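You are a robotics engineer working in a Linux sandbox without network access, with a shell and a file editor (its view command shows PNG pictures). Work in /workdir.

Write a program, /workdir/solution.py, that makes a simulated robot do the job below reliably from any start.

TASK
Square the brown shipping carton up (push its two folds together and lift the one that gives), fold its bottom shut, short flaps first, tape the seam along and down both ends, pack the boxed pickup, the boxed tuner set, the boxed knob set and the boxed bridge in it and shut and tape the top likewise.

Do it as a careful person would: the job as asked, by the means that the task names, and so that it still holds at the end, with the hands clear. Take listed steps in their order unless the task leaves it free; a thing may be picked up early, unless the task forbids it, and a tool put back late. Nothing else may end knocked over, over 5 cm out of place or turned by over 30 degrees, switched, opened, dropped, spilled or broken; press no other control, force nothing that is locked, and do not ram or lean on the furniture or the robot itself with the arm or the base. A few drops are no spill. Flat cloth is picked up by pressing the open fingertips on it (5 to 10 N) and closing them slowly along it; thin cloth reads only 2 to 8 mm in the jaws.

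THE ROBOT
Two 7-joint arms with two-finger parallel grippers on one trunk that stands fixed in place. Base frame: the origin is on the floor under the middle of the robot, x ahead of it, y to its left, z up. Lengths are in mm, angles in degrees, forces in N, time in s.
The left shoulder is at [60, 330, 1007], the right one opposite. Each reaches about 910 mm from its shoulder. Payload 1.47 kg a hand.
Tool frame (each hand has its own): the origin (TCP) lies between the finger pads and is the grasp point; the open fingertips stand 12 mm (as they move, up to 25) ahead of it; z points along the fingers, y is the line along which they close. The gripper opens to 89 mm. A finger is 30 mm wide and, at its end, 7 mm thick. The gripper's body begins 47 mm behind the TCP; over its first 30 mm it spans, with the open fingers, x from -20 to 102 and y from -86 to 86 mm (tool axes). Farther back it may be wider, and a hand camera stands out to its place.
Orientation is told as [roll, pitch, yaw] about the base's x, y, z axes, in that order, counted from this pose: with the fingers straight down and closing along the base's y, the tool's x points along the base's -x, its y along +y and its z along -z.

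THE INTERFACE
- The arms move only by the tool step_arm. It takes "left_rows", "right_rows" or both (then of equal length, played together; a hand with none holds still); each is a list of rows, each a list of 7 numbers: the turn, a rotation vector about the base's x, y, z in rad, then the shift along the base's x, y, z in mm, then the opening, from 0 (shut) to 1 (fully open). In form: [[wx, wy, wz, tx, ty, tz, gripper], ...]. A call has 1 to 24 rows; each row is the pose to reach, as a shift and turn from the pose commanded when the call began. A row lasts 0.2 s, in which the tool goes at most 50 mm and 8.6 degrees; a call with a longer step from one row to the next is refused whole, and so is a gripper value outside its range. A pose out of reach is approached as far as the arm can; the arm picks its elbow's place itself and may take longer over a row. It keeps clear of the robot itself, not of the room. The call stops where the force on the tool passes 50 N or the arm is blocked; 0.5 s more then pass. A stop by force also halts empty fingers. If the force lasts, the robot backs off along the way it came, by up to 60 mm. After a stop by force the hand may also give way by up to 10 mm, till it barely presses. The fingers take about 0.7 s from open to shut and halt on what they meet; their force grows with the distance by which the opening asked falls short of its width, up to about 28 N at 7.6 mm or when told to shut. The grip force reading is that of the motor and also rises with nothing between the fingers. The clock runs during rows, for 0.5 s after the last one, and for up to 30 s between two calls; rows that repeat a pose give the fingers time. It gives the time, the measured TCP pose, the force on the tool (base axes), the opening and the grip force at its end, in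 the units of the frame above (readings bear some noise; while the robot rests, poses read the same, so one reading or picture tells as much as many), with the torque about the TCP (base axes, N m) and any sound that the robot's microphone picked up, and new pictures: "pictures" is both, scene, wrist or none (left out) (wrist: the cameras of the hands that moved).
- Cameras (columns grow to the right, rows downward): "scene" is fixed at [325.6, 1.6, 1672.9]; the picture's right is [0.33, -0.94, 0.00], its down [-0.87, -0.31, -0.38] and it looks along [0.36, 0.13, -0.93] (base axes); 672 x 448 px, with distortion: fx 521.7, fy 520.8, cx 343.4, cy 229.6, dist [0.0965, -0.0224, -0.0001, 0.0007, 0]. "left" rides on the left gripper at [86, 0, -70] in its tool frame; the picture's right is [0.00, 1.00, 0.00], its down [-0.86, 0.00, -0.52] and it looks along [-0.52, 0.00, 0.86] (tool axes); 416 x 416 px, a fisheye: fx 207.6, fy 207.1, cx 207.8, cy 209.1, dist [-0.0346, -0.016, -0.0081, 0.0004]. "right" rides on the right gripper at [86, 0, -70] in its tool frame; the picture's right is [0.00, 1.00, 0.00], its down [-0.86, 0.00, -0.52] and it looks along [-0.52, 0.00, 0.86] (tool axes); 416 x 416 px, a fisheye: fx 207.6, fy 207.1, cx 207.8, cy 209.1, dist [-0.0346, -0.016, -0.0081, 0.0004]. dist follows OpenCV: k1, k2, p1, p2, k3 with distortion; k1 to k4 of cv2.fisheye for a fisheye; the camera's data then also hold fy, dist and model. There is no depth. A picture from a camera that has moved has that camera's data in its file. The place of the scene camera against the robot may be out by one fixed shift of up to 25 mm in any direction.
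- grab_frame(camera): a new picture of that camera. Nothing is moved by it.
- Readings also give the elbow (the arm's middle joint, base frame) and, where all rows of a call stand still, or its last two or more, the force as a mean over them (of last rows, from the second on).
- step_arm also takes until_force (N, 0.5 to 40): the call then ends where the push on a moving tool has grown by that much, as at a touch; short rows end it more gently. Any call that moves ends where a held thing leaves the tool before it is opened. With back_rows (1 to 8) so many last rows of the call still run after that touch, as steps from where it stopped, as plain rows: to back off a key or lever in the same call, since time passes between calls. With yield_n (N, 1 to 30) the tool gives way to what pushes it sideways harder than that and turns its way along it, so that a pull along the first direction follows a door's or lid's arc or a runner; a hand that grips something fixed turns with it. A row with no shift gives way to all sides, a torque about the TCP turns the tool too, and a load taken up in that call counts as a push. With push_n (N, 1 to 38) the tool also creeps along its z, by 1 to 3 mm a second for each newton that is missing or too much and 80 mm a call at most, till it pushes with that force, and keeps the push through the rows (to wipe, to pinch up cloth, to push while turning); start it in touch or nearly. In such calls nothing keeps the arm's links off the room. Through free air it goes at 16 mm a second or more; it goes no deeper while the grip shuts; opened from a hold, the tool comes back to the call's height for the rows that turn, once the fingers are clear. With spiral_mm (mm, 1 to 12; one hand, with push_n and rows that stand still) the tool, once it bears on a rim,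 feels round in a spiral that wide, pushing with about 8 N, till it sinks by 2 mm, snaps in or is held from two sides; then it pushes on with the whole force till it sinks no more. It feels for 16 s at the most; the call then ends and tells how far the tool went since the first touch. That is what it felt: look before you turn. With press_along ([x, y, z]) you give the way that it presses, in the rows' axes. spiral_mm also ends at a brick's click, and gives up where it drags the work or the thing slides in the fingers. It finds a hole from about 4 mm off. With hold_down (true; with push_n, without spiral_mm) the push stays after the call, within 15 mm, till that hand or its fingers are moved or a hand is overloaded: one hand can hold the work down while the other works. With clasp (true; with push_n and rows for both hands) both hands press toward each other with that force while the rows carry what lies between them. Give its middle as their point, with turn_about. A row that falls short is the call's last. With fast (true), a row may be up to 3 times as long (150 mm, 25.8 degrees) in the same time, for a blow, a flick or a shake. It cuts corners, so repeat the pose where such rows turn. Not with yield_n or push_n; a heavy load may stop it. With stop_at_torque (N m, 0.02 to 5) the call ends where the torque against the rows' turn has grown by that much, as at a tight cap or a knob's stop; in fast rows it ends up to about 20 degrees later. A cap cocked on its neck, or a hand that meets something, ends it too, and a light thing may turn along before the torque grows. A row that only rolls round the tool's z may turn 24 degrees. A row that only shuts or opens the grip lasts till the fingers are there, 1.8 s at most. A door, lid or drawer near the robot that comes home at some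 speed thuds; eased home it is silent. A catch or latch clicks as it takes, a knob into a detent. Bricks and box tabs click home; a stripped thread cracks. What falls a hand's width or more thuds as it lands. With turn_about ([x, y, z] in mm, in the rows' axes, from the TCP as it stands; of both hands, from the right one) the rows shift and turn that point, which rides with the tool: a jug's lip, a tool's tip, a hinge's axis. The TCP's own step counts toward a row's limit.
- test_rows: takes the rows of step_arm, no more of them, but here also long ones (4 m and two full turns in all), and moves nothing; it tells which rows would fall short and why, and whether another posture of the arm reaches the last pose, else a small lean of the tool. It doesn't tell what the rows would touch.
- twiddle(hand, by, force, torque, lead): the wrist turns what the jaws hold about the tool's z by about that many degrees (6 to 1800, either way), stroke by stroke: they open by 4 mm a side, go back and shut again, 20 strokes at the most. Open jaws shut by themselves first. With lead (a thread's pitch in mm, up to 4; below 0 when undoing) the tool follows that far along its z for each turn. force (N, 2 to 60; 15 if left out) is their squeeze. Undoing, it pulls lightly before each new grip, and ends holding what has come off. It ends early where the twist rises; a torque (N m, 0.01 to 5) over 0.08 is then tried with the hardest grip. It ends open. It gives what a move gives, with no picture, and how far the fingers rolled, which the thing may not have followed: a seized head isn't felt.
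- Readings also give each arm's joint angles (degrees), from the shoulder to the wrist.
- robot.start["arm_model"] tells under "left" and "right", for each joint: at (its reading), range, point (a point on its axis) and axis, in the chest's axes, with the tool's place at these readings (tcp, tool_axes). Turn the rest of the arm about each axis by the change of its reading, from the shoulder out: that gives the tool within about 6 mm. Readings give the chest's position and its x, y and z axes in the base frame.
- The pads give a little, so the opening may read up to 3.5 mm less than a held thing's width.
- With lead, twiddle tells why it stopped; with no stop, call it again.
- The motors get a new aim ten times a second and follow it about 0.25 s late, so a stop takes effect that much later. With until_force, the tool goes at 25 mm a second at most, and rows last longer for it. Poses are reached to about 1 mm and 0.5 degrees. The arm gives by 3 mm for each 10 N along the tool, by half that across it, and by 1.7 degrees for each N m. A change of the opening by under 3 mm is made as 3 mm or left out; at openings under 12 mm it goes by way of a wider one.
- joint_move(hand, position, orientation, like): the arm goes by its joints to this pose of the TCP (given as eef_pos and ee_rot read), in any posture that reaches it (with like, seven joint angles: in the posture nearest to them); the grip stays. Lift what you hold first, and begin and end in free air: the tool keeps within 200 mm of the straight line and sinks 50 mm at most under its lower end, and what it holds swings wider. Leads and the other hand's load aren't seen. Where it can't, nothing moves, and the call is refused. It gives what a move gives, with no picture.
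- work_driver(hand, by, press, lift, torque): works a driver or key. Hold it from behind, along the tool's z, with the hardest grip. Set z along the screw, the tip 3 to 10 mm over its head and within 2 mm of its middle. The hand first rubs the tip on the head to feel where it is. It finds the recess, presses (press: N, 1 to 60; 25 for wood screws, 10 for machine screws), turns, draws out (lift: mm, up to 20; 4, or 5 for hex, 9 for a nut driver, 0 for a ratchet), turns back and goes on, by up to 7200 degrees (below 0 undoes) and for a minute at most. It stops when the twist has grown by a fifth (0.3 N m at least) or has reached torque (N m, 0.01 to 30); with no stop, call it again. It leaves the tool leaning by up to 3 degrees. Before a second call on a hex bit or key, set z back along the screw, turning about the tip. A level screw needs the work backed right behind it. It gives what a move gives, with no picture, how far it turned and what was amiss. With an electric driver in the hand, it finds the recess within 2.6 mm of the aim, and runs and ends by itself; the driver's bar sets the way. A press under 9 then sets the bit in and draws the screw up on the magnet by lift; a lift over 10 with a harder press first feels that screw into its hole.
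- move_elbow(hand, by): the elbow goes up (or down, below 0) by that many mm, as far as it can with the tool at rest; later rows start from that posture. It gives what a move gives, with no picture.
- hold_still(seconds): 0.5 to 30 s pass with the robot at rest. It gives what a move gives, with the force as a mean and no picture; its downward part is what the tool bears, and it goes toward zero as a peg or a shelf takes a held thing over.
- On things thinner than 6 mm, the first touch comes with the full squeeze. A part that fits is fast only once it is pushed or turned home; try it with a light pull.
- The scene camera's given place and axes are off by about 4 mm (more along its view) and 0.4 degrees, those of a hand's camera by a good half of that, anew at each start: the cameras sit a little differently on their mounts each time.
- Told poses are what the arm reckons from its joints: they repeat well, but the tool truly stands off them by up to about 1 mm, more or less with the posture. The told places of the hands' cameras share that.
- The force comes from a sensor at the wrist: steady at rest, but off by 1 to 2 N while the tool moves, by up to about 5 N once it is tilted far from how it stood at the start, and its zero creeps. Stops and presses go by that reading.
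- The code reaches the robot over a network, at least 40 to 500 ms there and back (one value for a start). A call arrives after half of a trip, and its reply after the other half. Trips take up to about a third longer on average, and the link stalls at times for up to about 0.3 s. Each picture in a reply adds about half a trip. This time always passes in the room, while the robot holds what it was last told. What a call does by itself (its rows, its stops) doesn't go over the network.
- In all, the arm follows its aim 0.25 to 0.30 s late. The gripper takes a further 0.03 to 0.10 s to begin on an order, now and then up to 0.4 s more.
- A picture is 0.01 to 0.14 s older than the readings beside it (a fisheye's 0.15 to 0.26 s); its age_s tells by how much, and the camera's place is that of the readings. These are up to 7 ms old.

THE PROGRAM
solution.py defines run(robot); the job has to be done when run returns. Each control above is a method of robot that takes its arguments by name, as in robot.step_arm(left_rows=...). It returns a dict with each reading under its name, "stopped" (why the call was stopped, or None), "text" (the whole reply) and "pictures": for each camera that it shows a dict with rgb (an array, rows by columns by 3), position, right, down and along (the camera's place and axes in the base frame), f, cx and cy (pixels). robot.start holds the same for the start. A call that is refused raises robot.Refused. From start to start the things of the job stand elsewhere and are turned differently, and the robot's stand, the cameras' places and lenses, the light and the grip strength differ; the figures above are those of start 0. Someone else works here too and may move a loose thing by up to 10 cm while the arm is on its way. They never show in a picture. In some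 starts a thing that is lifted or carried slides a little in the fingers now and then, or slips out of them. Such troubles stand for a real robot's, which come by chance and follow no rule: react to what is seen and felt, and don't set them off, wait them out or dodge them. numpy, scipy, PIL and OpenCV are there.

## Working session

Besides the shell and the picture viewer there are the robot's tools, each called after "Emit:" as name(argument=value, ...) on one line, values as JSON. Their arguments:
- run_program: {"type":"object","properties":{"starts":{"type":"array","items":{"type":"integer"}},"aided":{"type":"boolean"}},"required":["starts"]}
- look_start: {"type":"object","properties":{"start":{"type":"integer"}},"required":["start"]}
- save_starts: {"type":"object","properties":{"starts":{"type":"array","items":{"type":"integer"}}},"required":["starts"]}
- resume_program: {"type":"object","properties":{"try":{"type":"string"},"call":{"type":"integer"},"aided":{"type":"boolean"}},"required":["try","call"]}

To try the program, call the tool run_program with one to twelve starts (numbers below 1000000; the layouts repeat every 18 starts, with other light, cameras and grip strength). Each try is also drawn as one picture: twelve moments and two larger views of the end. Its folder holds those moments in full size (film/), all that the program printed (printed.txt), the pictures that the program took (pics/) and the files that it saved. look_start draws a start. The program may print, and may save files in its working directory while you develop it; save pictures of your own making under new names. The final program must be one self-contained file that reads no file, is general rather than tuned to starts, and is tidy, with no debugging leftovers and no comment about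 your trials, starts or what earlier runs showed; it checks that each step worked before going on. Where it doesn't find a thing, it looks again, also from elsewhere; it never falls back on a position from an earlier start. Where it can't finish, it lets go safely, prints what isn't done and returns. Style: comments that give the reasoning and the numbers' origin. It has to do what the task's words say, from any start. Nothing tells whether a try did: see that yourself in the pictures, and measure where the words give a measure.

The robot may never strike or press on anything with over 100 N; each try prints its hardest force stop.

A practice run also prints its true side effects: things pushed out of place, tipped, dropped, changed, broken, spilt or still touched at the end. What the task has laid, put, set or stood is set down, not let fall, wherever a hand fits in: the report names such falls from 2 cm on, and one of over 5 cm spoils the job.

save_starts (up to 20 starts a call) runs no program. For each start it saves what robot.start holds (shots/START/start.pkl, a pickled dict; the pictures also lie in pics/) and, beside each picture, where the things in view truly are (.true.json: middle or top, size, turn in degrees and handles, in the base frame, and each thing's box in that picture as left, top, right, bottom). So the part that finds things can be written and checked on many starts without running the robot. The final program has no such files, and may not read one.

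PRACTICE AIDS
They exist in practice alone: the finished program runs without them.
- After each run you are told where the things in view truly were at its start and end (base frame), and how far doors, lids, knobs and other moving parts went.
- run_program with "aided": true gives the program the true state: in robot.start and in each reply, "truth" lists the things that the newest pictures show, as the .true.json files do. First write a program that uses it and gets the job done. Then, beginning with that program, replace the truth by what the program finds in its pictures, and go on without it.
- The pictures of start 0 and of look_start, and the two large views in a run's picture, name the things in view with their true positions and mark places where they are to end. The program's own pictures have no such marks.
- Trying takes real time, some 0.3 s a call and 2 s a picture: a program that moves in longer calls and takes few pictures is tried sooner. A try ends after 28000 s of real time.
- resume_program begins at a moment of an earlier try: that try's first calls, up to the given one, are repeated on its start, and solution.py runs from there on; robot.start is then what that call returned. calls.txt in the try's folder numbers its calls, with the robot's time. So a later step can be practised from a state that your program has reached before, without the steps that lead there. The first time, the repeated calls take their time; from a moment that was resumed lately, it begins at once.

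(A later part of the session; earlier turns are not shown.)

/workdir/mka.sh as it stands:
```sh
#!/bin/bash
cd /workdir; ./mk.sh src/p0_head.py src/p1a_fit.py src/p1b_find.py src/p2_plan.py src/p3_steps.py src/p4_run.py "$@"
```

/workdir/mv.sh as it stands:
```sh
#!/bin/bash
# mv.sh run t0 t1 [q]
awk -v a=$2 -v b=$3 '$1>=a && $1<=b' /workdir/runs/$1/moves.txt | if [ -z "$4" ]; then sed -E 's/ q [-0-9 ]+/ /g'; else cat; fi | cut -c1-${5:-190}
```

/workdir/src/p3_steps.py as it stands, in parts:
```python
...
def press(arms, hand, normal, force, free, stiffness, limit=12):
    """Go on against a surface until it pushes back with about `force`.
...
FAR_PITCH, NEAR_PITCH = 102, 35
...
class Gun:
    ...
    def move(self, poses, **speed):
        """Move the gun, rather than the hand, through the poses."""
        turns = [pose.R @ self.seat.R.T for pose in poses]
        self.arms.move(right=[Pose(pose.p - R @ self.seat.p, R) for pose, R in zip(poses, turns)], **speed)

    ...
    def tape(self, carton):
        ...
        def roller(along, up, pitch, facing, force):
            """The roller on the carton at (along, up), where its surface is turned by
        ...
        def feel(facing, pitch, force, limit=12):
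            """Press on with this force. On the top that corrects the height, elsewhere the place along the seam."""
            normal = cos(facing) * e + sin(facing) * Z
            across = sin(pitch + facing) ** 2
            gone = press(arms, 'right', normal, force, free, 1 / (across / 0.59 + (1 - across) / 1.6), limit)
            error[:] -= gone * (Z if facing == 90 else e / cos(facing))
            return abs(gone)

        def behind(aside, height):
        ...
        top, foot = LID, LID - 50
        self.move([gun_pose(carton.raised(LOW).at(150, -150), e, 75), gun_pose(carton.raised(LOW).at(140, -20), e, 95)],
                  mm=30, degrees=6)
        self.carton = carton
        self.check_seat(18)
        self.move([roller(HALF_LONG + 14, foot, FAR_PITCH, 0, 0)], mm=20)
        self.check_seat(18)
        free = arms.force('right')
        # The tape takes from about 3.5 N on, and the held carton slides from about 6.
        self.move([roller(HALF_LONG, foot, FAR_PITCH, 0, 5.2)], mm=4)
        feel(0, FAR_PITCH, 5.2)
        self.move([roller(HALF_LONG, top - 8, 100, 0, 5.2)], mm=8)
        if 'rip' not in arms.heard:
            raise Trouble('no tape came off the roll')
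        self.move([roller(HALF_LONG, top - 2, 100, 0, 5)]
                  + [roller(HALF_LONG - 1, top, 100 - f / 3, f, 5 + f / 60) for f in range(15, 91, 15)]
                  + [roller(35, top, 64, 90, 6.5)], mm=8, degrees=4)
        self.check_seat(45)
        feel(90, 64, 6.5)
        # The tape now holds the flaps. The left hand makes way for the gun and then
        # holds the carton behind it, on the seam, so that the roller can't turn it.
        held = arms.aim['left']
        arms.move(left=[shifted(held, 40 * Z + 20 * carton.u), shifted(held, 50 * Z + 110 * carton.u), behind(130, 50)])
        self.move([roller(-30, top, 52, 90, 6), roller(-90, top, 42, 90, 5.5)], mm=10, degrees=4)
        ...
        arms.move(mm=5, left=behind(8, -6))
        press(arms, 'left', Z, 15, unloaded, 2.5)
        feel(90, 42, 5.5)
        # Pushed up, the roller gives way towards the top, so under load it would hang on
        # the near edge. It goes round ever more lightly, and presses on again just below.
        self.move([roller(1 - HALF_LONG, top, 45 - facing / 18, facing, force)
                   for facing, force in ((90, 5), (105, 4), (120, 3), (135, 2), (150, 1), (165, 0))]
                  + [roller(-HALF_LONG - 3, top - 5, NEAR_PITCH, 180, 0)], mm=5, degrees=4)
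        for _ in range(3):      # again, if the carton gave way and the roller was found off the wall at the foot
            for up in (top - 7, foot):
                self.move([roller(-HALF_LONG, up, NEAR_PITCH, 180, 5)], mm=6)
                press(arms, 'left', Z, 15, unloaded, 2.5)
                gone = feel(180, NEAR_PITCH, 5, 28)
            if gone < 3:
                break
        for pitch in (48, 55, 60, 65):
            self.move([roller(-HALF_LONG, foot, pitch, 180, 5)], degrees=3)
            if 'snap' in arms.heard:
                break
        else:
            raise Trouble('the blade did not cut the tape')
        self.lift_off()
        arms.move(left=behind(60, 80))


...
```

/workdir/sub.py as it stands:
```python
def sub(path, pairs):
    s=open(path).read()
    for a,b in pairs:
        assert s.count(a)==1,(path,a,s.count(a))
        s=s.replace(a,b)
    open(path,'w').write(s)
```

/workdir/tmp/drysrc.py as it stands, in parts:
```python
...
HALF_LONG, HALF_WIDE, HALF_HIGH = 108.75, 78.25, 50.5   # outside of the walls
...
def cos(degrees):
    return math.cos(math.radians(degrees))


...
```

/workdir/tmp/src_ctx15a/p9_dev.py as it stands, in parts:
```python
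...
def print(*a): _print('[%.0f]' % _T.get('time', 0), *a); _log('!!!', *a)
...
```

View /workdir/tmp/a.png

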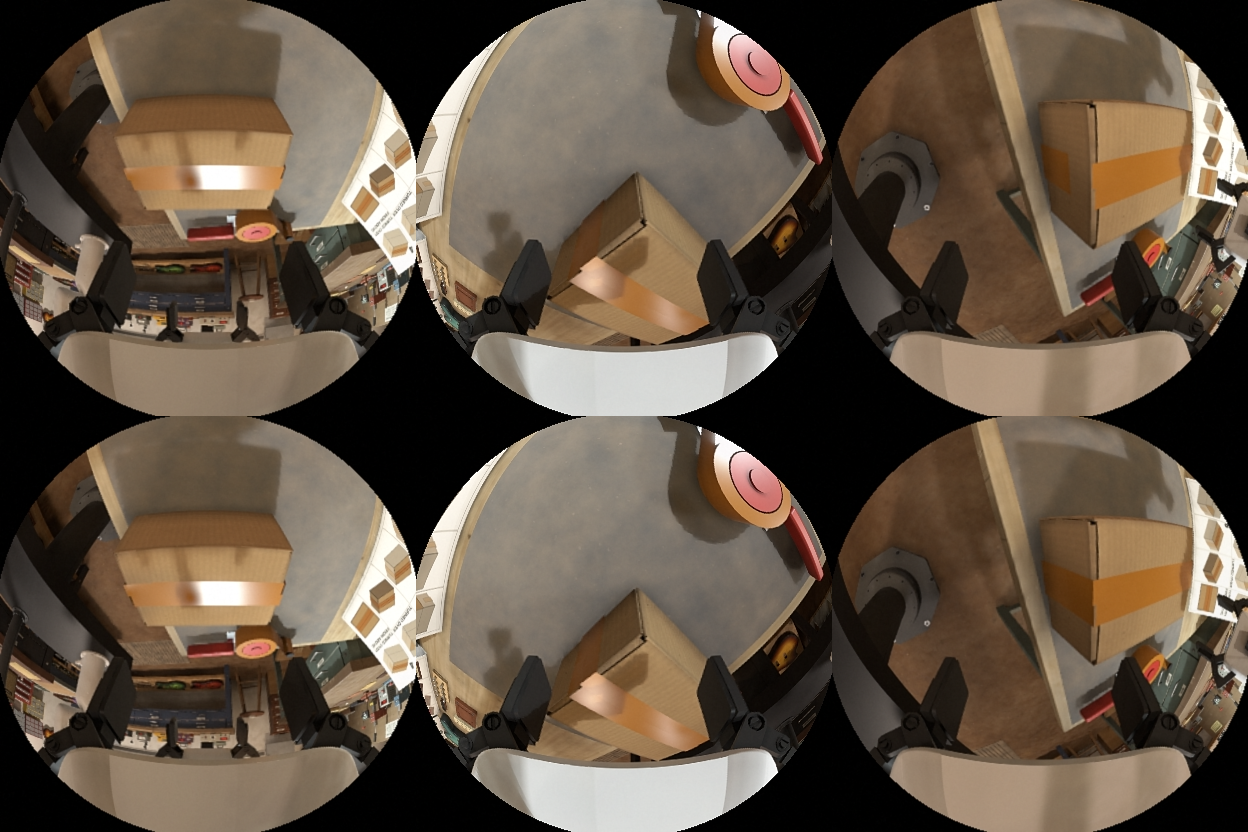

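```bash
cd /workdir && cat > tmp/e15b.py <<'EOF'
from sub import sub
sub('src/p3_steps.py', [
("""        # The tape takes from about 3.5 N on, and the held carton slides from about 6.
        self.move([roller(HALF_LONG, foot, FAR_PITCH, 0, 5.2)], mm=4)
        feel(0, FAR_PITCH, 5.2)
        self.move([roller(HALF_LONG, top - 8, 100, 0, 5.2)], mm=8)
""", """        # The tape takes from about 4 N on. Across the gun, 6.5 N would pry the jaws open.
        self.move([roller(HALF_LONG, foot, FAR_PITCH, 0, 5.6)], mm=4)
        feel(0, FAR_PITCH, 5.6)
        self.move([roller(HALF_LONG, top - 8, 100, 0, 5.6)], mm=8)
"""),
("""        self.move([roller(HALF_LONG, top - 2, 100, 0, 5)]
                  + [roller(HALF_LONG - 1, top, 100 - f / 3, f, 5 + f / 60) for f in range(15, 91, 15)]""",
"""        self.move([roller(HALF_LONG, top - 2, 100, 0, 5)]
                  + [roller(HALF_LONG - 1, top, 100 - f / 3, f, 5 + f / 60) for f in range(15, 91, 15)]"""),
("""        for _ in range(3):      # again, if the carton gave way and the roller was found off the wall at the foot
            for up in (top - 7, foot):
                self.move([roller(-HALF_LONG, up, NEAR_PITCH, 180, 5)], mm=6)
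                press(arms, 'left', Z, 15, unloaded, 2.5)
                gone = feel(180, NEAR_PITCH, 5, 28)
            if gone < 3:
                break
        for pitch in (48, 55, 60, 65):
            self.move([roller(-HALF_LONG, foot, pitch, 180, 5)], degrees=3)
""", """        # The carton may give way here, so both pushes are set afresh on the way down.
        for up in (top - 8, top - 29, foot):
            self.move([roller(-HALF_LONG, up, NEAR_PITCH, 180, 6.2)], mm=6)
            press(arms, 'left', Z, 15, unloaded, 2.5)
            feel(180, NEAR_PITCH, 6.2, 28)
        for pitch in (48, 55, 60, 65):
            self.move([roller(-HALF_LONG, foot, pitch, 180, 5.5)], degrees=3)
"""),
("""            error[:] -= gone * (Z if facing == 90 else e / cos(facing))
            return abs(gone)
""", """            error[:] -= gone * (Z if facing == 90 else e / cos(facing))
"""),
])
EOF
./py tmp/e15b.py && ./mka.sh src/p9_dev.py
```

```text
built
```

Emit:
run_program(starts=[306,121,122,124,125,131], aided=true)

```text
start 306: the program ran to its end; ended at 623 s after 356 calls; force stops 0; side effects: none; picture: runs/067_start306/film.png
truly, at the start (base frame, mm): boxed pickup middle [758.0, 323.0, 758.0], turned 79.0 degrees; brown shipping carton inside top [570.0, 120.0, 818.0], turned -90.0 degrees; boxed tuner set middle [822.0, 186.0, 757.0], turned -99.0 degrees; boxed knob set middle [638.0, 279.0, 755.0], turned 81.0 degrees; boxed bridge middle [824.0, -74.0, 754.0], turned 12.0 degrees; brown shipping carton back bottom flap middle [526.0, -30.0, 751.0], turned to 0.0 degrees (shut 90.0, open 0.0); brown shipping carton back wall middle [615.0, -30.0, 751.0], turned to 178.0 degrees (shut 90.0, open 0.0); red tape gun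 middle [614.0, -232.0, 769.0], turned 0.0 degrees; brown shipping carton left bottom flap middle [530.0, 150.0, 748.0], turned to 0.0 degrees (shut 90.0, open 0.0); brown shipping carton front bottom flap middle [526.0, 120.0, 742.0], turned to 0.0 degrees (shut 90.0, open 0.0); brown shipping carton back top flap middle [704.0, -30.0, 751.0], turned to 0.0 degrees (shut 90.0, open 0.0); brown shipping carton left wall middle [615.0, 150.0, 748.0], turned to 2.0 degrees (shut 90.0, open 0.0)
truly, at the end (base frame, mm): brown shipping carton middle [564.0, 135.0, 792.0], turned -8.0 degrees; brown shipping carton right top flap middle [624.0, 47.0, 839.0], turned to 90.0 degrees (shut 90.0, open 0.0); brown shipping carton back top flap middle [554.0, 20.0, 843.0], turned to 90.3 degrees (shut 90.0, open 0.0); brown shipping carton right wall middle [662.0, 44.0, 792.0], turned to 87.5 degrees (shut 90.0, open 0.0); brown shipping carton left top flap middle [489.0, 69.0, 839.0], turned to 90.0 degrees (shut 90.0, open 0.0); brown shipping carton left wall middle [451.0, 72.0, 792.0], turned to 87.5 degrees (shut 90.0, open 0.0); brown shipping carton back wall middle [549.0, -18.0, 792.0], turned to 92.5 degrees (shut 90.0, open 0.0); brown shipping carton front top flap middle [559.0, 97.0, 843.0], turned to 90.3 degrees (shut 90.0, open 0.0); red tape gun middle [613.0, -230.0, 769.0], turned 0.0 degrees; carton leaflet middle [1004.0, 30.0, 873.0], turned -90.0 degrees
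truly, parts that move: brown shipping carton back bottom flap turns from 90 (shut) to 0 (open) degrees: 0 at the start, -0.6 to 90.3 on the way, 90 at the end; brown shipping carton back wall turns from 90 (shut) to 0 (open) degrees: 178 at the start, 45 to 178 on the way, 92.5 at the end; brown shipping carton left bottom flap turns from 90 (shut) to 0 (open) degrees: 0 at the start, 0 to 122.7 on the way, 89.7 at the end; brown shipping carton front bottom flap turns from 90 (shut) to 0 (open) degrees: 0 at the start, -0.6 to 90.3 on the way, 90 at the end; brown shipping carton back top flap turns from 90 (shut) to 0 (open) degrees: 0 at the start, -1.4 to 90.3 on the way, 90.3 at the end; brown shipping carton left wall turns from 90 (shut) to 0 (open) degrees: 2 at the start, 2 to 135 on the way, 87.5 at the end; brown shipping carton left top flap turns from 90 (shut) to 0 (open) degrees: 0 at the start, 0 to 109.7 on the way, 90 at the end; brown shipping carton front top flap turns from 90 (shut) to 0 (open) degrees: 0 at the start, -1.3 to 90.3 on the way, 90.3 at the end

start 121: the program ran to its end; ended at 680 s after 344 calls; force stops 0; side effects: none; picture: runs/067_start121/film.png
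truly, at the start (base frame, mm): boxed pickup middle [668.0, 209.0, 758.0], turned -90.0 degrees; brown shipping carton inside top [437.0, 99.0, 818.0], turned -95.0 degrees; boxed tuner set middle [670.0, 69.0, 757.0], turned -102.0 degrees; boxed knob set middle [658.0, -58.0, 755.0], turned 115.0 degrees; boxed bridge middle [736.0, -169.0, 754.0], turned 46.0 degrees; brown shipping carton back bottom flap middle [381.0, -47.0, 751.0], turned to 0.0 degrees (shut 90.0, open 0.0); brown shipping carton back wall middle [469.0, -54.0, 751.0], turned to 178.0 degrees (shut 90.0, open 0.0); brown shipping carton left bottom flap middle [400.0, 132.0, 748.0], turned to 0.0 degrees (shut 90.0, open 0.0); brown shipping carton left wall middle [484.0, 125.0, 748.0], turned to 2.0 degrees (shut 90.0, open 0.0); brown shipping carton back top flap middle [558.0, -61.0, 751.0], turned to 0.0 degrees (shut 90.0, open 0.0); brown shipping carton front bottom flap middle [393.0, 103.0, 742.0], turned to 0.0 degrees (shut 90.0, open 0.0); brown shipping carton left top flap middle [569.0, 118.0, 748.0], turned to 0.0 degrees (shut 90.0, open 0.0); brown shipping carton front top flap middle [570.0, 88.0, 742.0], turned to 0.0 degrees (shut 90.0, open 0.0); red tape gun middle [544.0, -302.0, 769.0], turned -1.0 degrees; wound copper coil middle [605.0, 400.0, 746.0], turned -90.0 degrees
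truly, at the end (base frame, mm): brown shipping carton middle [456.0, 145.0, 792.0], turned -6.0 degrees; brown shipping carton right top flap middle [518.0, 59.0, 839.0], turned to 90.0 degrees (shut 90.0, open 0.0); brown shipping carton back top flap middle [448.0, 29.0, 843.0], turned to 90.2 degrees (shut 90.0, open 0.0); brown shipping carton left top flap middle [382.0, 77.0, 839.0], turned to 90.0 degrees (shut 90.0, open 0.0); brown shipping carton right wall middle [556.0, 56.0, 792.0], turned to 88.1 degrees (shut 90.0, open 0.0); brown shipping carton left wall middle [344.0, 80.0, 792.0], turned to 88.1 degrees (shut 90.0, open 0.0); brown shipping carton front top flap middle [452.0, 107.0, 843.0], turned to 90.3 degrees (shut 90.0, open 0.0); brown shipping carton back wall middle [444.0, -9.0, 792.0], turned to 91.9 degrees (shut 90.0, open 0.0); red tape gun middle [543.0, -301.0, 769.0], turned -1.0 degrees; carton leaflet middle [938.0, -94.0, 873.0], turned -83.0 degrees
truly, parts that move: brown shipping carton back bottom flap turns from 90 (shut) to 0 (open) degrees: 0 at the start, -0.2 to 90.3 on the way, 90 at the end; brown shipping carton back wall turns from 90 (shut) to 0 (open) degrees: 178 at the start, 45 to 178 on the way, 91.9 at the end; brown shipping carton left bottom flap turns from 90 (shut) to 0 (open) degrees: 0 at the start, 0 to 123 on the way, 89.7 at the end; brown shipping carton left wall turns from 90 (shut) to 0 (open) degrees: 2 at the start, 2 to 135 on the way, 88.1 at the end; brown shipping carton back top flap turns from 90 (shut) to 0 (open) degrees: 0 at the start, -1.4 to 90.3 on the way, 90.2 at the end; brown shipping carton front bottom flap turns from 90 (shut) to 0 (open) degrees: 0 at the start, 0 to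 90.3 on the way, 90 at the end; brown shipping carton left top flap turns from 90 (shut) to 0 (open) degrees: 0 at the start, 0 to 108 on the way, 90 at the end; brown shipping carton front top flap turns from 90 (shut) to 0 (open) degrees: 0 at the start, -1.5 to 90.3 on the way, 90.3 at the end
[285] Trying to pack the pickup: the pickup is no longer where it was.

start 122: the program ran to its end; ended at 711 s after 395 calls; force stops 0; side effects: none; picture: runs/067_start122/film.png
truly, at the start (base frame, mm): boxed pickup middle [705.0, 253.0, 758.0], turned -5.0 degrees; brown shipping carton inside top [484.0, 194.0, 818.0], turned -114.0 degrees; boxed tuner set middle [712.0, -35.0, 757.0], turned -177.0 degrees; boxed knob set middle [775.0, 82.0, 755.0], turned -47.0 degrees; boxed bridge middle [749.0, -136.0, 754.0], turned 140.0 degrees; red tape gun middle [489.0, -223.0, 769.0], turned 4.0 degrees; brown shipping carton back wall middle [465.0, 39.0, 751.0], turned to 178.0 degrees (shut 90.0, open 0.0); brown shipping carton back top flap middle [546.0, 3.0, 751.0], turned to 0.0 degrees (shut 90.0, open 0.0); brown shipping carton left bottom flap middle [459.0, 238.0, 748.0], turned to 0.0 degrees (shut 90.0, open 0.0); brown shipping carton front bottom flap middle [444.0, 212.0, 742.0], turned to 0.0 degrees (shut 90.0, open 0.0); brown shipping carton back bottom flap middle [384.0, 74.0, 751.0], turned to 0.0 degrees (shut 90.0, open 0.0); brown shipping carton left wall middle [537.0, 204.0, 748.0], turned to 2.0 degrees (shut 90.0, open 0.0); brown shipping carton left top flap middle [615.0, 170.0, 748.0], turned to 0.0 degrees (shut 90.0, open 0.0); brown shipping carton front top flap middle [607.0, 140.0, 742.0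], turned to 0.0 degrees (shut 90.0, open 0.0)
truly, at the end (base frame, mm): brown shipping carton middle [461.0, 176.0, 792.0], turned -7.0 degrees; brown shipping carton right top flap middle [522.0, 90.0, 839.0], turned to 90.0 degrees (shut 90.0, open 0.0); brown shipping carton back top flap middle [451.0, 60.0, 843.0], turned to 90.3 degrees (shut 90.0, open 0.0); brown shipping carton right wall middle [560.0, 87.0, 792.0], turned to 88.5 degrees (shut 90.0, open 0.0); brown shipping carton left top flap middle [386.0, 108.0, 839.0], turned to 90.0 degrees (shut 90.0, open 0.0); brown shipping carton left wall middle [348.0, 111.0, 792.0], turned to 88.5 degrees (shut 90.0, open 0.0); brown shipping carton front top flap middle [457.0, 138.0, 843.0], turned to 90.3 degrees (shut 90.0, open 0.0); brown shipping carton back wall middle [447.0, 22.0, 792.0], turned to 91.5 degrees (shut 90.0, open 0.0); red tape gun middle [491.0, -224.0, 769.0], turned 5.0 degrees; carton leaflet middle [948.0, 98.0, 873.0], turned -94.0 degrees
truly, parts that move: brown shipping carton back wall turns from 90 (shut) to 0 (open) degrees: 178 at the start, 45 to 178 on the way, 91.5 at the end; brown shipping carton back top flap turns from 90 (shut) to 0 (open) degrees: 0 at the start, -1.4 to 90.3 on the way, 90.3 at the end; brown shipping carton left bottom flap turns from 90 (shut) to 0 (open) degrees: 0 at the start, 0 to 124.2 on the way, 89.7 at the end; brown shipping carton front bottom flap turns from 90 (shut) to 0 (open) degrees: 0 at the start, -0.3 to 90.3 on the way, 90 at the end; brown shipping carton back bottom flap turns from 90 (shut) to 0 (open) degrees: 0 at the start, -0.3 to 90.3 on the way, 90 at the end; brown shipping carton left wall turns from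 90 (shut) to 0 (open) degrees: 2 at the start, 2 to 135 on the way, 88.5 at the end; brown shipping carton left top flap turns from 90 (shut) to 0 (open) degrees: 0 at the start, -0.1 to 106.9 on the way, 90 at the end; brown shipping carton front top flap turns from 90 (shut) to 0 (open) degrees: 0 at the start, -0.9 to 90.3 on the way, 90.3 at the end
[404] Trying to pack the knob set: the knob set left the left hand.
[483] Trying to pack the bridge: the bridge is no longer where it was.

start 124: the program ran to its end; ended at 1010 s after 432 calls; force stops 0; side effects: none; picture: runs/067_start124/film.png
truly, at the start (base frame, mm): boxed pickup middle [678.0, 92.0, 758.0], turned -100.0 degrees; brown shipping carton inside top [590.0, -99.0, 818.0], turned -94.0 degrees; boxed tuner set middle [801.0, -31.0, 757.0], turned -91.0 degrees; boxed knob set middle [812.0, -165.0, 755.0], turned -103.0 degrees; boxed bridge middle [777.0, -304.0, 754.0], turned -92.0 degrees; brown shipping carton back bottom flap middle [535.0, -246.0, 751.0], turned to 0.0 degrees (shut 90.0, open 0.0); brown shipping carton left bottom flap middle [552.0, -67.0, 748.0], turned to 0.0 degrees (shut 90.0, open 0.0); brown shipping carton front bottom flap middle [546.0, -96.0, 742.0], turned to 0.0 degrees (shut 90.0, open 0.0); brown shipping carton left wall middle [636.0, -72.0, 748.0], turned to 2.0 degrees (shut 90.0, open 0.0); brown shipping carton back wall middle [624.0, -252.0, 751.0], turned to 178.0 degrees (shut 90.0, open 0.0); wound copper coil middle [705.0, 300.0, 746.0], turned -90.0 degrees; brown shipping carton left top flap middle [721.0, -78.0, 748.0], turned to 0.0 degrees (shut 90.0, open 0.0); flat ceramic magnet middle [755.0,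 300.0, 743.0], turned -90.0 degrees; brown shipping carton back top flap middle [713.0, -258.0, 751.0], turned to 0.0 degrees (shut 90.0, open 0.0)
truly, at the end (base frame, mm): brown shipping carton middle [561.0, 115.0, 792.0], turned -7.0 degrees; brown shipping carton right top flap middle [623.0, 29.0, 839.0], turned to 90.0 degrees (shut 90.0, open 0.0); brown shipping carton back top flap middle [553.0, 0.0, 843.0], turned to 90.3 degrees (shut 90.0, open 0.0); brown shipping carton right wall middle [661.0, 26.0, 792.0], turned to 87.6 degrees (shut 90.0, open 0.0); brown shipping carton left top flap middle [487.0, 48.0, 839.0], turned to 90.0 degrees (shut 90.0, open 0.0); brown shipping carton left wall middle [449.0, 51.0, 792.0], turned to 87.6 degrees (shut 90.0, open 0.0); brown shipping carton front top flap middle [556.0, 77.0, 843.0], turned to 90.3 degrees (shut 90.0, open 0.0); brown shipping carton back wall middle [549.0, -38.0, 792.0], turned to 92.4 degrees (shut 90.0, open 0.0); carton leaflet middle [957.0, -85.0, 873.0], turned -89.0 degrees; wound copper coil middle [705.0, 300.0, 746.0], turned -90.0 degrees; flat ceramic magnet middle [755.0, 300.0, 743.0], turned -90.0 degrees; red tape gun middle [663.0, -430.0, 769.0], turned 2.0 degrees; steel pole piece middle [911.0, 252.0, 756.0], turned -90.0 degrees; steel pole piece middle [943.0, 252.0, 756.0], turned -90.0 degrees
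truly, parts that move: brown shipping carton back bottom flap turns from 90 (shut) to 0 (open) degrees: 0 at the start, -1.3 to 90.3 on the way, 90 at the end; brown shipping carton left bottom flap turns from 90 (shut) to 0 (open) degrees: 0 at the start, 0 to 124.1 on the way, 89.7 at the end; brown shipping carton front bottom flap turns from 90 (shut) to 0 (open) degrees: 0 at the start, -1.5 to 90.3 on the way, 90 at the end; brown shipping carton left wall turns from 90 (shut) to 0 (open) degrees: 2 at the start, 2 to 135 on the way, 87.6 at the end; brown shipping carton back wall turns from 90 (shut) to 0 (open) degrees: 178 at the start, 45 to 178 on the way, 92.4 at the end; brown shipping carton left top flap turns from 90 (shut) to 0 (open) degrees: 0 at the start, 0 to 108.1 on the way, 90 at the end; brown shipping carton back top flap turns from 90 (shut) to 0 (open) degrees: 0 at the start, -1.2 to 90.3 on the way, 90.3 at the end; brown shipping carton front top flap turns from 90 (shut) to 0 (open) degrees: 0 at the start, -1.4 to 90.3 on the way, 90.3 at the end
[126] Trying to square the carton up: the carton is not to be seen as it should stand.

start 125: the program ran to its end; ended at 823 s after 450 calls; force stops 0; side effects: none; picture: runs/067_start125/film.png
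truly, at the start (base frame, mm): boxed pickup middle [654.0, 246.0, 758.0], turned -99.0 degrees; brown shipping carton inside top [552.0, 77.0, 818.0], turned -107.0 degrees; boxed tuner set middle [807.0, 145.0, 757.0], turned -100.0 degrees; boxed knob set middle [790.0, 12.0, 755.0], turned 32.0 degrees; boxed bridge middle [810.0, -154.0, 754.0], turned 130.0 degrees; brown shipping carton back bottom flap middle [465.0, -53.0, 751.0], turned to 0.0 degrees (shut 90.0, open 0.0); brown shipping carton back wall middle [550.0, -79.0, 751.0], turned to 178.0 degrees (shut 90.0, open 0.0); brown shipping carton left bottom flap middle [523.0, 118.0, 748.0], turned to 0.0 degrees (shut 90.0, open 0.0); brown shipping carton front bottom flap middle [510.0, 91.0, 742.0], turned to 0.0 degrees (shut 90.0, open 0.0); brown shipping carton back top flap middle [635.0, -105.0, 751.0], turned to 0.0 degrees (shut 90.0, open 0.0); red tape gun middle [607.0, -288.0, 769.0], turned -1.0 degrees; brown shipping carton left wall middle [604.0, 93.0, 748.0], turned to 2.0 degrees (shut 90.0, open 0.0); brown shipping carton left top flap middle [685.0, 68.0, 748.0], turned to 0.0 degrees (shut 90.0, open 0.0); wound copper coil middle [705.0, 450.0, 746.0], turned -90.0 degrees; brown shipping carton front top flap middle [680.0, 38.0, 742.0], turned to 0.0 degrees (shut 90.0, open 0.0)
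truly, at the end (base frame, mm): brown shipping carton middle [559.0, 117.0, 792.0], turned -6.0 degrees; brown shipping carton right top flap middle [622.0, 32.0, 839.0], turned to 90.0 degrees (shut 90.0, open 0.0); brown shipping carton back top flap middle [553.0, 1.0, 843.0], turned to 90.2 degrees (shut 90.0, open 0.0); brown shipping carton right wall middle [660.0, 30.0, 792.0], turned to 88.0 degrees (shut 90.0, open 0.0); brown shipping carton left top flap middle [486.0, 48.0, 839.0], turned to 90.0 degrees (shut 90.0, open 0.0); brown shipping carton left wall middle [448.0, 50.0, 792.0], turned to 88.0 degrees (shut 90.0, open 0.0); brown shipping carton front top flap middle [555.0, 79.0, 843.0], turned to 90.3 degrees (shut 90.0, open 0.0); brown shipping carton back wall middle [549.0, -37.0, 792.0], turned to 92.0 degrees (shut 90.0, open 0.0); red tape gun middle [604.0, -291.0, 769.0], turned 0.0 degrees; carton leaflet middle [1049.0, 59.0, 873.0], turned -90.0 degrees
truly, parts that move: brown shipping carton back bottom flap turns from 90 (shut) to 0 (open) degrees: 0 at the start, -0.1 to 90.3 on the way, 90 at the end; brown shipping carton back wall turns from 90 (shut) to 0 (open) degrees: 178 at the start, 45 to 178 on the way, 92 at the end; brown shipping carton left bottom flap turns from 90 (shut) to 0 (open) degrees: 0 at the start, 0 to 122.6 on the way, 89.7 at the end; brown shipping carton front bottom flap turns from 90 (shut) to 0 (open) degrees: 0 at the start, 0 to 90.3 on the way, 90 at the end; brown shipping carton back top flap turns from 90 (shut) to 0 (open) degrees: 0 at the start, -1.4 to 90.3 on the way, 90.2 at the end; brown shipping carton left wall turns from 90 (shut) to 0 (open) degrees: 2 at the start, 2 to 135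 on the way, 88 at the end; brown shipping carton left top flap turns from 90 (shut) to 0 (open) degrees: 0 at the start, 0 to 109.2 on the way, 90 at the end; brown shipping carton front top flap turns from 90 (shut) to 0 (open) degrees: 0 at the start, -1.2 to 90.3 on the way, 90.3 at the end
[313] Trying to pack the pickup: the pickup left the left hand.
[594] Trying to pack the bridge: the bridge left the right hand.

start 131: the program ran to its end; ended at 901 s after 469 calls; force stops 0; side effects: none; picture: runs/067_start131/film.png
truly, at the start (base frame, mm): boxed pickup middle [675.0, 104.0, 758.0], turned 0.0 degrees; brown shipping carton inside top [528.0, -73.0, 818.0], turned -86.0 degrees; boxed tuner set middle [840.0, -34.0, 757.0], turned -145.0 degrees; boxed knob set middle [818.0, -161.0, 755.0], turned -90.0 degrees; boxed bridge middle [804.0, -281.0, 754.0], turned -61.0 degrees; brown shipping carton back bottom flap middle [495.0, -225.0, 751.0], turned to 0.0 degrees (shut 90.0, open 0.0); brown shipping carton back wall middle [584.0, -219.0, 751.0], turned to 178.0 degrees (shut 90.0, open 0.0); brown shipping carton left bottom flap middle [486.0, -45.0, 748.0], turned to 0.0 degrees (shut 90.0, open 0.0); brown shipping carton front bottom flap middle [484.0, -76.0, 742.0], turned to 0.0 degrees (shut 90.0, open 0.0); brown shipping carton left wall middle [570.0, -39.0, 748.0], turned to 2.0 degrees (shut 90.0, open 0.0); brown shipping carton back top flap middle [672.0, -212.0, 751.0], turned to 0.0 degrees (shut 90.0, open 0.0); brown shipping carton left top flap middle [655.0, -33.0, 748.0], turned to 0.0 degrees (shut 90.0, open 0.0); red tape gun middle [659.0, -426.0, 769.0], turned -3.0 degrees; wound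 copper coil middle [705.0, 300.0, 746.0], turned -90.0 degrees; brown shipping carton front top flap middle [661.0, -63.0, 742.0], turned to 0.0 degrees (shut 90.0, open 0.0); flat ceramic magnet middle [755.0, 300.0, 743.0], turned -90.0 degrees
truly, at the end (base frame, mm): brown shipping carton middle [562.0, 19.0, 792.0], turned -10.0 degrees; brown shipping carton right top flap middle [618.0, -71.0, 839.0], turned to 90.0 degrees (shut 90.0, open 0.0); brown shipping carton back top flap middle [546.0, -96.0, 843.0], turned to 90.2 degrees (shut 90.0, open 0.0); brown shipping carton left top flap middle [483.0, -44.0, 839.0], turned to 90.0 degrees (shut 90.0, open 0.0); brown shipping carton right wall middle [655.0, -76.0, 792.0], turned to 88.3 degrees (shut 90.0, open 0.0); brown shipping carton left wall middle [445.0, -39.0, 792.0], turned to 88.3 degrees (shut 90.0, open 0.0); brown shipping carton front top flap middle [555.0, -19.0, 843.0], turned to 90.3 degrees (shut 90.0, open 0.0); brown shipping carton back wall middle [539.0, -133.0, 792.0], turned to 91.7 degrees (shut 90.0, open 0.0); red tape gun middle [658.0, -425.0, 769.0], turned 0.0 degrees; carton leaflet middle [1042.0, -206.0, 873.0], turned -98.0 degrees
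truly, parts that move: brown shipping carton back bottom flap turns from 90 (shut) to 0 (open) degrees: 0 at the start, -1.1 to 90.3 on the way, 90 at the end; brown shipping carton back wall turns from 90 (shut) to 0 (open) degrees: 178 at the start, 45 to 178 on the way, 91.7 at the end; brown shipping carton left bottom flap turns from 90 (shut) to 0 (open) degrees: 0 at the start, 0 to 122.5 on the way, 89.7 at the end; brown shipping carton front bottom flap turns from 90 (shut) to 0 (open) degrees: 0 at the start, -1.1 to 90.3 on the way, 90 at the end; brown shipping carton left wall turns from 90 (shut) to 0 (open) degrees: 2 at the start, 2 to 135 on the way, 88.3 at the end; brown shipping carton back top flap turns from 90 (shut) to 0 (open) degrees: 0 at the start, -1.3 to 90.2 on the way, 90.2 at the end; brown shipping carton left top flap turns from 90 (shut) to 0 (open) degrees: 0 at the start, 0 to 107.2 on the way, 90 at the end; brown shipping carton front top flap turns from 90 (shut) to 0 (open) degrees: 0 at the start, 0 to 90.3 on the way, 90.3 at the end
[468] Trying to pack the knob set: the knob set is no longer where it was.
[542] Trying to pack the knob set: the knob set left the right hand.
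[654] Trying to pack the bridge: the bridge left the right hand.
```

```bash
cd /workdir && for r in runs/067_*; do echo $r $(grep -c "lift_off" $r/moves.txt) $(grep -c "tape_shows  False" $r/dev.txt) $(grep -c "tape_shows  True" $r/dev.txt) $(grep -c snap $r/moves.txt); done; awk '$1<=260 || /!!!|==/' runs/067_start124/dev.txt | cut -c1-190 | head -70
```

```text
runs/067_start121 4 0 6 2
runs/067_start122 4 0 6 2
runs/067_start124 4 0 6 2
runs/067_start125 4 0 6 2
runs/067_start131 4 0 6 2
runs/067_start306 4 0 6 2
16 wake.survey.spot gun  (622, -450) turned 2 [0.73] err +2.4 -6.0 +2.8 t0.5
16 wake.survey.spot box pickup (679, 92) turned -99 [0.75, 0.49, 0.48] err -0.2 +0.8 +0.8 t0.7
16 wake.survey.spot box tuner set (801, -32) turned -90 [0.77, 0.56, 0.53] err +1.1 +0.3 +0.6 t0.6
16 wake.survey.spot box knob set (813, -166) turned -102 [0.73, 0.54, 0.49] err +0.7 +1.2 +0.7 t0.6
16 wake.survey.spot box bridge (779, -306) turned -93 [0.71, 0.51, 0.49] err +1.6 +2.1 -0.6 t0.6
16 wake.survey.spot flat  (629, -179) turned -4 [0.55, 0.39, 0.35] err -0.6 -1.6 +0.4 t0.7
== square the carton up 16.1
29 _ach.square.approach.spot flat  (630, -177) turned -4 [0.51, 0.51, 0.37] err +0.5 +0.4 -0.0 t0.6
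47 _ach.square.survey.spot gun  (622, -450) turned 2 [0.73, 0.72] err +2.0 -5.6 +2.8 t0.6
47 _ach.square.survey.spot box pickup (679, 92) turned -100 [0.75, 0.75, 0.49] err -0.1 +1.2 +0.4 t0.8
47 _ach.square.survey.spot box tuner set (801, -32) turned -90 [0.77, 0.77, 0.51] err +0.8 -0.1 +0.6 t0.6
47 _ach.square.survey.spot box knob set (813, -166) turned -102 [0.73, 0.73, 0.52] err +0.7 +0.9 +0.7 t0.6
47 _ach.square.survey.spot box bridge (778, -305) turned -92 [0.71, 0.71, 0.56] err +1.2 +1.2 +0.2 t0.7
47 _ach.square.survey.spot flat  (585, -171) turned 1 [0.53, 0.36, 0.34] err -1.0 -1.8 +0.1 t0.7
60 _ach.square.approach.spot flat  (586, -169) turned 0 [0.48, 0.48, 0.36] err +0.0 +0.5 -0.2 t0.6
120 _ach.stands.look.see carton  None [0.23, 0.21] true (504, -127) turned -86 z742 tilt0 leftW=2 t1.5
126 _ach.stands.look.see carton  None [0.24, 0.24] true (504, -127) turned -86 z742 tilt0 leftW=2 t0.8
!!! Trying to square the carton up: the carton is not to be seen as it should stand.
129 _ach.survey.spot gun  (622, -451) turned 2 [0.73, 0.73] err +2.1 -5.4 +2.5 t0.6
129 _ach.survey.spot box pickup (679, 92) turned -100 [0.75, 0.75, 0.5] err +0.2 +0.8 +0.0 t0.7
129 _ach.survey.spot box tuner set (801, -32) turned -91 [0.78, 0.77, 0.51] err +1.4 -0.0 +0.2 t0.6
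129 _ach.survey.spot box knob set (813, -166) turned -102 [0.73, 0.73, 0.52] err +1.0 +0.9 +0.7 t0.6
129 _ach.survey.spot box bridge (779, -305) turned -91 [0.7, 0.69, 0.56] err +0.9 +2.1 +0.7 t0.7
129 _ach.survey.spot flat  (585, -199) turned 4 [0.54, 0.37, 0.37] err -0.9 -1.5 +0.2 t0.8
142 _ach.square.approach.spot flat  (585, -195) turned 4 [0.47, 0.47, 0.35] err -0.7 +1.8 -0.1 t0.5
159 _ach.square.survey.spot gun  (622, -451) turned 2 [0.73, 0.72] err +2.0 -5.4 +2.8 t0.6
159 _ach.square.survey.spot box pickup (679, 92) turned -100 [0.75, 0.75, 0.49] err -0.4 +0.8 +0.0 t0.8
159 _ach.square.survey.spot box tuner set (801, -31) turned -90 [0.77, 0.77, 0.52] err +0.2 -0.1 +1.0 t0.7
159 _ach.square.survey.spot box knob set (813, -166) turned -102 [0.73, 0.73, 0.52] err +0.7 +0.9 +1.1 t0.7
159 _ach.square.survey.spot box bridge (779, -305) turned -91 [0.7, 0.7, 0.5] err +0.9 +1.8 +0.7 t0.7
159 _ach.square.survey.spot flat  (569, -174) turned 5 [0.52, 0.43, 0.36] err +0.7 -2.0 -0.1 t0.8
172 _ach.square.approach.spot flat  (569, -172) turned 5 [0.43, 0.43, 0.35] err +0.7 +0.5 -0.4 t0.6
232 _ach.stands.look.see carton  ((550, -50) turned -6, [0, 0]) [0.36] err -1.3 +0.1 -1.1 z866 tilt90 leftW=89 t1.1
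== fold the short bottom flaps 232.1
236 _ach.fold_short.look.see carton  ((550, -50) turned -6, [0, 0]) [0.36, 0.33] err -1.3 +0.3 -1.2 z866 tilt90 leftW=89 t2.0
== fold the long bottom flaps 279.6
== tape the bottom 308.6
== put the gun back 443.6
== turn the carton over 443.6
== pack the pickup 488.5
== pack the tuner set 538.0
== pack the knob set 623.7
== pack the bridge 714.4
== fold the short top flaps 783.6
== fold the long top flaps 852.3
== tape the top 880.7
== put the gun back 1004.4
```

```bash
cd /workdir && ./mv.sh 067_start124 60 135 | cut -c1-170
```

```text
60.2 approach:1840 |l 585 -60 848 F 0.4 0.0 -0.3 w62/0 |r 586 -280 847 F 0.1 -0.1 0.1 w62/0 
65.2 square:1879 |l 585 35 784 F 0.1 -0.2 0.2 w62/0 |r 587 -370 785 F 0.0 -0.2 0.1 w62/0 
67.0 square_up:1234 |l 585 35 763 F 0.0 0.4 0.1 w62/0 |r 588 -370 765 F 0.0 0.1 0.0 w62/0 
69.3 square_up:1243 |l 588 25 764 F -2.2 20.9 5.3 w63/3 |r 587 -363 766 F 0.4 -21.0 0.2 w62/0 
70.5 square_up:1243 |l 589 25 764 F -3.0 25.0 6.2 w63/3 |r 587 -363 766 F 0.8 -25.0 0.2 w62/0 
71.8 square_up:1243 |l 590 25 764 F -3.8 29.7 7.8 w63/3 |r 587 -363 766 F 0.5 -29.6 0.2 w62/0 
73.2 square_up:1243 |l 591 25 764 F -4.2 33.6 9.0 w63/4 |r 587 -362 767 F 1.1 -33.8 0.4 w62/0 
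75.2 square_up:1248 |l 590 27 766 F 0.1 0.7 -0.4 w62/0 |r 588 -361 777 F 0.2 -0.7 -0.2 w62/0 stopped in row 3 (left hand): the held thing left the tool; the commanded p
79.3 square_up:1248 |l 586 -3 792 F 0.1 0.1 -0.3 w62/0 |r 588 -333 792 F 0.2 0.0 0.2 w62/0 
81.2 square_up:1254 |l 585 0 802 F 0.3 0.4 0.1 w62/0 |r 587 -336 800 F -0.1 -0.2 0.0 w62/0 
85.5 square_up:1255 |l 585 7 954 F -0.3 -0.2 -0.1 w62/0 |r 586 -165 889 F 0.0 -0.4 0.0 w62/0 
88.0 square_up:1259 |l 585 -38 968 F 0.3 0.4 -0.2 w62/0 |r 587 -224 816 F -0.5 -0.4 -0.4 w62/0 
90.1 square_up:1261 |l 585 -48 968 F 0.4 -0.1 0.0 w62/0 |r 588 -240 776 F -5.2 1.9 17.0 w64/5 
92.9 square_up:1265 |l 585 -42 948 F -0.2 0.5 0.5 w62/0 |r 588 -240 776 F -5.5 1.9 17.5 w64/5 
94.8 square_up:1266 |l 585 -42 933 F 0.0 0.3 1.0 w62/0 |r 588 -240 776 F -5.2 2.1 17.2 w64/5 
97.2 square_up:1269 |r 587 -256 777 F -0.7 -0.4 0.7 w62/0 stopped in row 5 (right hand): the held thing left the tool; the commanded 
99.0 square_up:1269 |r 587 -268 783 F -0.3 -0.8 -0.5 w62/0 
103.4 square_up:1273 |l 582 -37 851 F 0.0 -0.5 0.5 w62/0 |r 580 -258 854 F -0.7 -1.2 -2.2 w62/0 
105.6 quarter_turn:1194 |l 582 -44 852 F -0.1 -0.3 0.3 w62/0 |r 580 -241 855 F -0.9 -1.1 -2.1 w62/0 
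110.9 quarter_turn:1198 |l 566 47 885 F 0.5 0.4 0.5 w62/0 |r 545 -148 884 F -0.5 -0.9 1.2 w62/0 
112.8 quarter_turn:1200 |l 566 47 869 F 0.0 0.5 -0.1 w62/0 |r 546 -148 870 F -0.7 -1.3 1.2 w62/0 
114.8 quarter_turn:1202 |l 569 77 870 F 0.0 0.2 0.2 w62/0 |r 542 -178 870 F -0.5 -1.0 1.2 w62/0 
116.8 rise:1775 |l 569 77 1032 F 0.0 0.4 0.0 w62/0 |r 542 -178 1032 F -0.3 -1.2 0.6 w62/0 
120.0 travel:1781 |l 561 50 1080 F -0.2 0.3 0.1 w89/0 |r 540 -150 1080 F -0.4 -0.8 -0.3 w89/0 
126.0 travel:1781 |l 520 200 1060 F 0.3 0.1 0.0 w89/0 |r 519 -200 1060 F -0.1 0.0 -0.1 w89/0 
129.4 travel:1781 |l 520 200 1060 F 0.2 0.0 0.3 w89/0 |r 519 -200 1060 F 0.1 -0.2 -0.2 w89/0 
```

```bash
cd /workdir && cat > tmp/sq.py <<'EOF'
import glob,re
for f in sorted(glob.glob('runs/0[56][0-9]_*/moves.txt')):
    L=[l for l in open(f) if ' square_up:' in l]
    ids=sorted({int(re.search(r'square_up:(\d+)',l).group(1)) for l in L})
    if len(ids)<4: continue
    out=[]
    for l in L:
        n=int(re.search(r'square_up:(\d+)',l).group(1))
        m=re.findall(r'\|[lr] (\S+) (\S+) (\S+) F (\S+) (\S+) (\S+)',l)
        if len(m)==2 and 13<=n-ids[0]<=21:
            a,b=[list(map(float,x)) for x in m]
            out.append('%d:%.0f%s'%(n-ids[0],(a[4]-b[4])/2,'S' if 'stopped' in l else ''))
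    print(f[5:-10],int(f.split('start')[1].split('/')[0])%18,' '.join(out))
EOF
./py tmp/sq.py | tail -62
```

```text
050_start10 10 14:24 21:6
050_start11 11 14:24 21:2S 21:7
050_start2 2 14:20 21:8
050_start9 9 14:24 21:6
051_start13 13 14:24 21:7
051_start14 14 14:27 21:6
051_start16 16 14:26 21:5
051_start17 17 14:25 21:5
051_start3 3 14:23 21:6
051_start6 6 14:27 14:31 14:3S
051_start7 7 14:23 21:5
053_start22 4 14:34 20:27 21:5
053_start24 6 14:33 20:26 21:7
053_start26 8 14:34 20:29 21:5
053_start34 16 14:33 20:28 21:5
053_start41 5 14:31 20:27 21:2S 21:6
053_start49 13 14:34 20:28 21:6
053_start6 6 14:33 20:26 21:6
053_start8 8 14:31 20:26 21:6
054_start100 10 14:33 20:27 21:6
054_start101 11 14:34 20:27 21:6
054_start102 12 14:33 20:27 21:7
054_start105 15 14:33 20:28 21:5
054_start107 17 14:34 20:28 21:6
054_start108 0 14:34 20:28 21:4
054_start109 1 14:32 20:27 21:6
054_start110 2 14:32 20:25 21:2S 21:10
055_start107 17 14:34 20:29 21:6
055_start115 7 14:32 20:26 21:5
055_start116 8 14:34 20:29 21:6
055_start120 12 14:32 20:27 21:6
055_start124 16 14:0S 14:34 20:30 21:5
055_start126 0 14:34 20:28 21:5
055_start131 5 14:32 20:27 21:2S 21:7
055_start132 6 14:34 20:27 21:2S 21:8
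059_start115 7 14:32 20:26 21:5
059_start116 8 14:34 20:29 21:6
059_start127 1 14:32 20:26 21:6
059_start128 2 14:32 20:24 21:3S 21:8
059_start129 3 14:35 20:28 21:6
059_start130 4 14:34 20:28 21:6
059_start137 11 14:34 20:27 21:6
059_start140 14 14:34 20:28 21:5
062_start306 0 14:34 20:29 21:5
062_start330 6 14:33 20:26 21:7
062_start334 10 14:33 20:27 21:2S 21:6
062_start335 11 14:34 20:28 21:6
066_start120 12 14:35 20:29 21:6
066_start123 15 14:34 20:28 21:6
066_start306 0 14:34 20:29 21:5
066_start330 6 14:33 20:25 21:7
066_start334 10 14:32 20:27 21:2S 21:6
066_start335 11 14:34 20:28 21:8
067_start121 13 14:35 20:29 21:6
067_start122 14 14:33 20:28 21:2S 21:7
067_start124 16 14:1S 14:0 20:0 21:0 14:32 20:26 21:2S 21:7
067_start125 17 14:34 20:29 21:6
067_start131 5 14:31 20:27 21:2S 21:6
067_start306 0 14:34 20:29 21:5
```

```bash
cd /workdir && cat > tmp/sq2.py <<'EOF'
import glob,re
for f in sorted(glob.glob('runs/05[3-9]_*/moves.txt')+glob.glob('runs/06*/moves.txt')):
    L=[l for l in open(f) if ' square_up:' in l]
    ids=sorted({int(re.search(r'square_up:(\d+)',l).group(1)) for l in L})
    if len(ids)<4: continue
    out=[];last=None
    for l in L:
        n=int(re.search(r'square_up:(\d+)',l).group(1))-ids[0]
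        m=re.findall(r'\|[lr] (\S+) (\S+) (\S+) F (\S+) (\S+) (\S+)',l)
        if len(m)!=2: continue
        a,b=[list(map(float,x)) for x in m]
        if n==0: z0='%.0f/%.0f'%(a[2],b[2])
        if n==9: last=(a,b)
        if n==14 and last:
            a,b=last; out.append('y%.0f z0 %s z %.0f/%.0f Fz %.0f/%.0f%s'%((a[1]+b[1])/2,z0,a[2],b[2],a[5],b[5],' SLIP' if 'stopped' in l else '')); last=None
    print(f[5:-10],int(f.split('start')[1].split('/')[0])%18,' | '.join(out))
EOF
./py tmp/sq2.py | sort -k2,2n | cut -c1-130; grep square_up runs/055_start124/moves.txt | sed -E 's/ q [-0-9 ]+/ /g' | cut -c1-150 | head -12
```

```text
054_start108 0 y36 z0 764/763 z 764/764 Fz 3/5
055_start126 0 y36 z0 764/763 z 765/763 Fz 4/6
062_start306 0 y37 z0 764/764 z 764/764 Fz 4/6
066_start306 0 y38 z0 763/764 z 764/764 Fz 5/8
067_start306 0 y35 z0 764/763 z 765/763 Fz 4/6
054_start109 1 y-31 z0 763/764 z 768/760 Fz 5/8
059_start127 1 y-30 z0 764/763 z 767/761 Fz 4/9
054_start110 2 y-168 z0 764/764 z 763/766 Fz 13/0
059_start128 2 y-166 z0 764/764 z 763/767 Fz 13/1
059_start129 3 y86 z0 764/763 z 768/761 Fz 7/9
053_start22 4 y60 z0 763/764 z 764/764 Fz 2/8
059_start130 4 y58 z0 763/764 z 764/764 Fz 2/7
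053_start41 5 y-148 z0 764/763 z 763/766 Fz 11/-0
055_start131 5 y-148 z0 763/764 z 763/766 Fz 9/0
067_start131 5 y-146 z0 763/763 z 762/766 Fz 8/0
053_start24 6 y-105 z0 763/763 z 762/764 Fz 8/4
053_start6 6 y-104 z0 764/763 z 764/764 Fz 8/2
055_start132 6 y-105 z0 763/764 z 763/764 Fz 10/2
062_start330 6 y-106 z0 764/764 z 764/765 Fz 10/4
066_start330 6 y-105 z0 763/763 z 763/764 Fz 9/1
055_start115 7 y-143 z0 764/764 z 764/764 Fz 4/6
059_start115 7 y-143 z0 763/764 z 765/763 Fz 4/7
053_start26 8 y1 z0 764/764 z 764/764 Fz 4/7
053_start8 8 y0 z0 763/764 z 764/763 Fz 3/5
055_start116 8 y2 z0 764/764 z 766/763 Fz 5/8
059_start116 8 y2 z0 763/764 z 766/763 Fz 4/7
054_start100 10 y-76 z0 763/763 z 763/763 Fz 10/0
062_start334 10 y-76 z0 764/764 z 764/764 Fz 11/2
066_start334 10 y-75 z0 764/764 z 764/764 Fz 11/1
054_start101 11 y-83 z0 764/764 z 764/764 Fz 10/3
059_start137 11 y-84 z0 764/763 z 764/764 Fz 10/2
062_start335 11 y-84 z0 764/764 z 763/765 Fz 9/2
066_start335 11 y-80 z0 764/764 z 763/764 Fz 10/1
054_start102 12 y-90 z0 764/764 z 764/764 Fz 3/6
055_start120 12 y-90 z0 763/763 z 764/764 Fz 4/7
066_start120 12 y-85 z0 763/763 z 764/764 Fz 6/7
053_start49 13 y22 z0 763/763 z 766/762 Fz 5/8
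067_start121 13 y20 z0 764/763 z 766/763 Fz 5/8
059_start140 14 y107 z0 764/764 z 767/762 Fz 5/7
067_start122 14 y103 z0 764/763 z 766/761 Fz 4/10
054_start105 15 y-49 z0 764/764 z 765/763 Fz 4/6
066_start123 15 y-50 z0 764/763 z 765/763 Fz 4/7
053_start34 16 y-170 z0 763/763 z 764/766 Fz 9/0
055_start124 16 y-170 z0 764/764 z 764/767 Fz 9/0 SLIP
067_start124 16 y-168 z0 763/765 z 764/767 Fz 9/0 SLIP | y-173 z0 764/763 z 764/767 Fz 12/1
054_start107 17 y-5 z0 762/764 z 763/764 Fz 7/5
055_start107 17 y-6 z0 764/764 z 764/764 Fz 6/6
067_start125 17 y-8 z0 764/764 z 764/764 Fz 6/3
65.2 square_up:1202 |l 583 34 764 F 0.0 -0.1 0.3 w62/0 |r 589 -372 764 F -0.4 -0.2 0.2 w62/0 
67.4 square_up:1211 |l 586 24 764 F -3.7 19.9 7.1 w63/3 |r 588 -364 765 F 0.9 -19.9 -0.1 w62/0 
68.7 square_up:1211 |l 587 24 764 F -4.3 24.6 7.6 w63/4 |r 588 -364 766 F 0.9 -24.8 0.1 w62/0 
69.9 square_up:1211 |l 588 24 764 F -4.8 29.9 8.7 w63/4 |r 588 -364 766 F 1.4 -29.9 0.1 w62/0 
71.2 square_up:1211 |l 588 24 764 F -4.5 32.1 10.2 w63/4 |r 588 -364 766 F 1.5 -33.3 0.6 w62/0 
72.5 square_up:1211 |l 589 24 764 F -4.9 33.7 9.1 w63/4 |r 588 -364 767 F 1.6 -35.0 0.4 w62/0 
74.5 square_up:1216 |l 588 25 765 F 0.3 0.4 0.4 w62/0 |r 589 -362 776 F -0.3 -0.6 0.0 w62/0 stopped in row 4 (left hand): the held thing left the tool
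77.5 square_up:1216 |l 589 24 787 F -1.7 34.4 1.6 w62/0 |r 590 -360 796 F 0.1 -34.2 4.7 w62/0 
79.3 square_up:1222 |l 589 22 798 F -1.9 30.9 3.2 w62/1 |r 590 -358 806 F -0.2 -28.8 5.9 w62/0 
83.7 square_up:1223 |l 584 7 956 F -0.1 3.5 1.5 w62/0 |r 587 -170 892 F -0.1 -5.9 2.2 w62/1 
86.1 square_up:1227 |l 584 -40 970 F -0.9 1.2 4.0 w62/1 |r 587 -225 817 F -0.2 -1.3 -0.8 w62/0 
88.1 square_up:1229 |l 584 -51 971 F -0.3 0.2 4.3 w62/1 |r 588 -244 769 F -0.5 -1.2 -0.1 w62/0 
```

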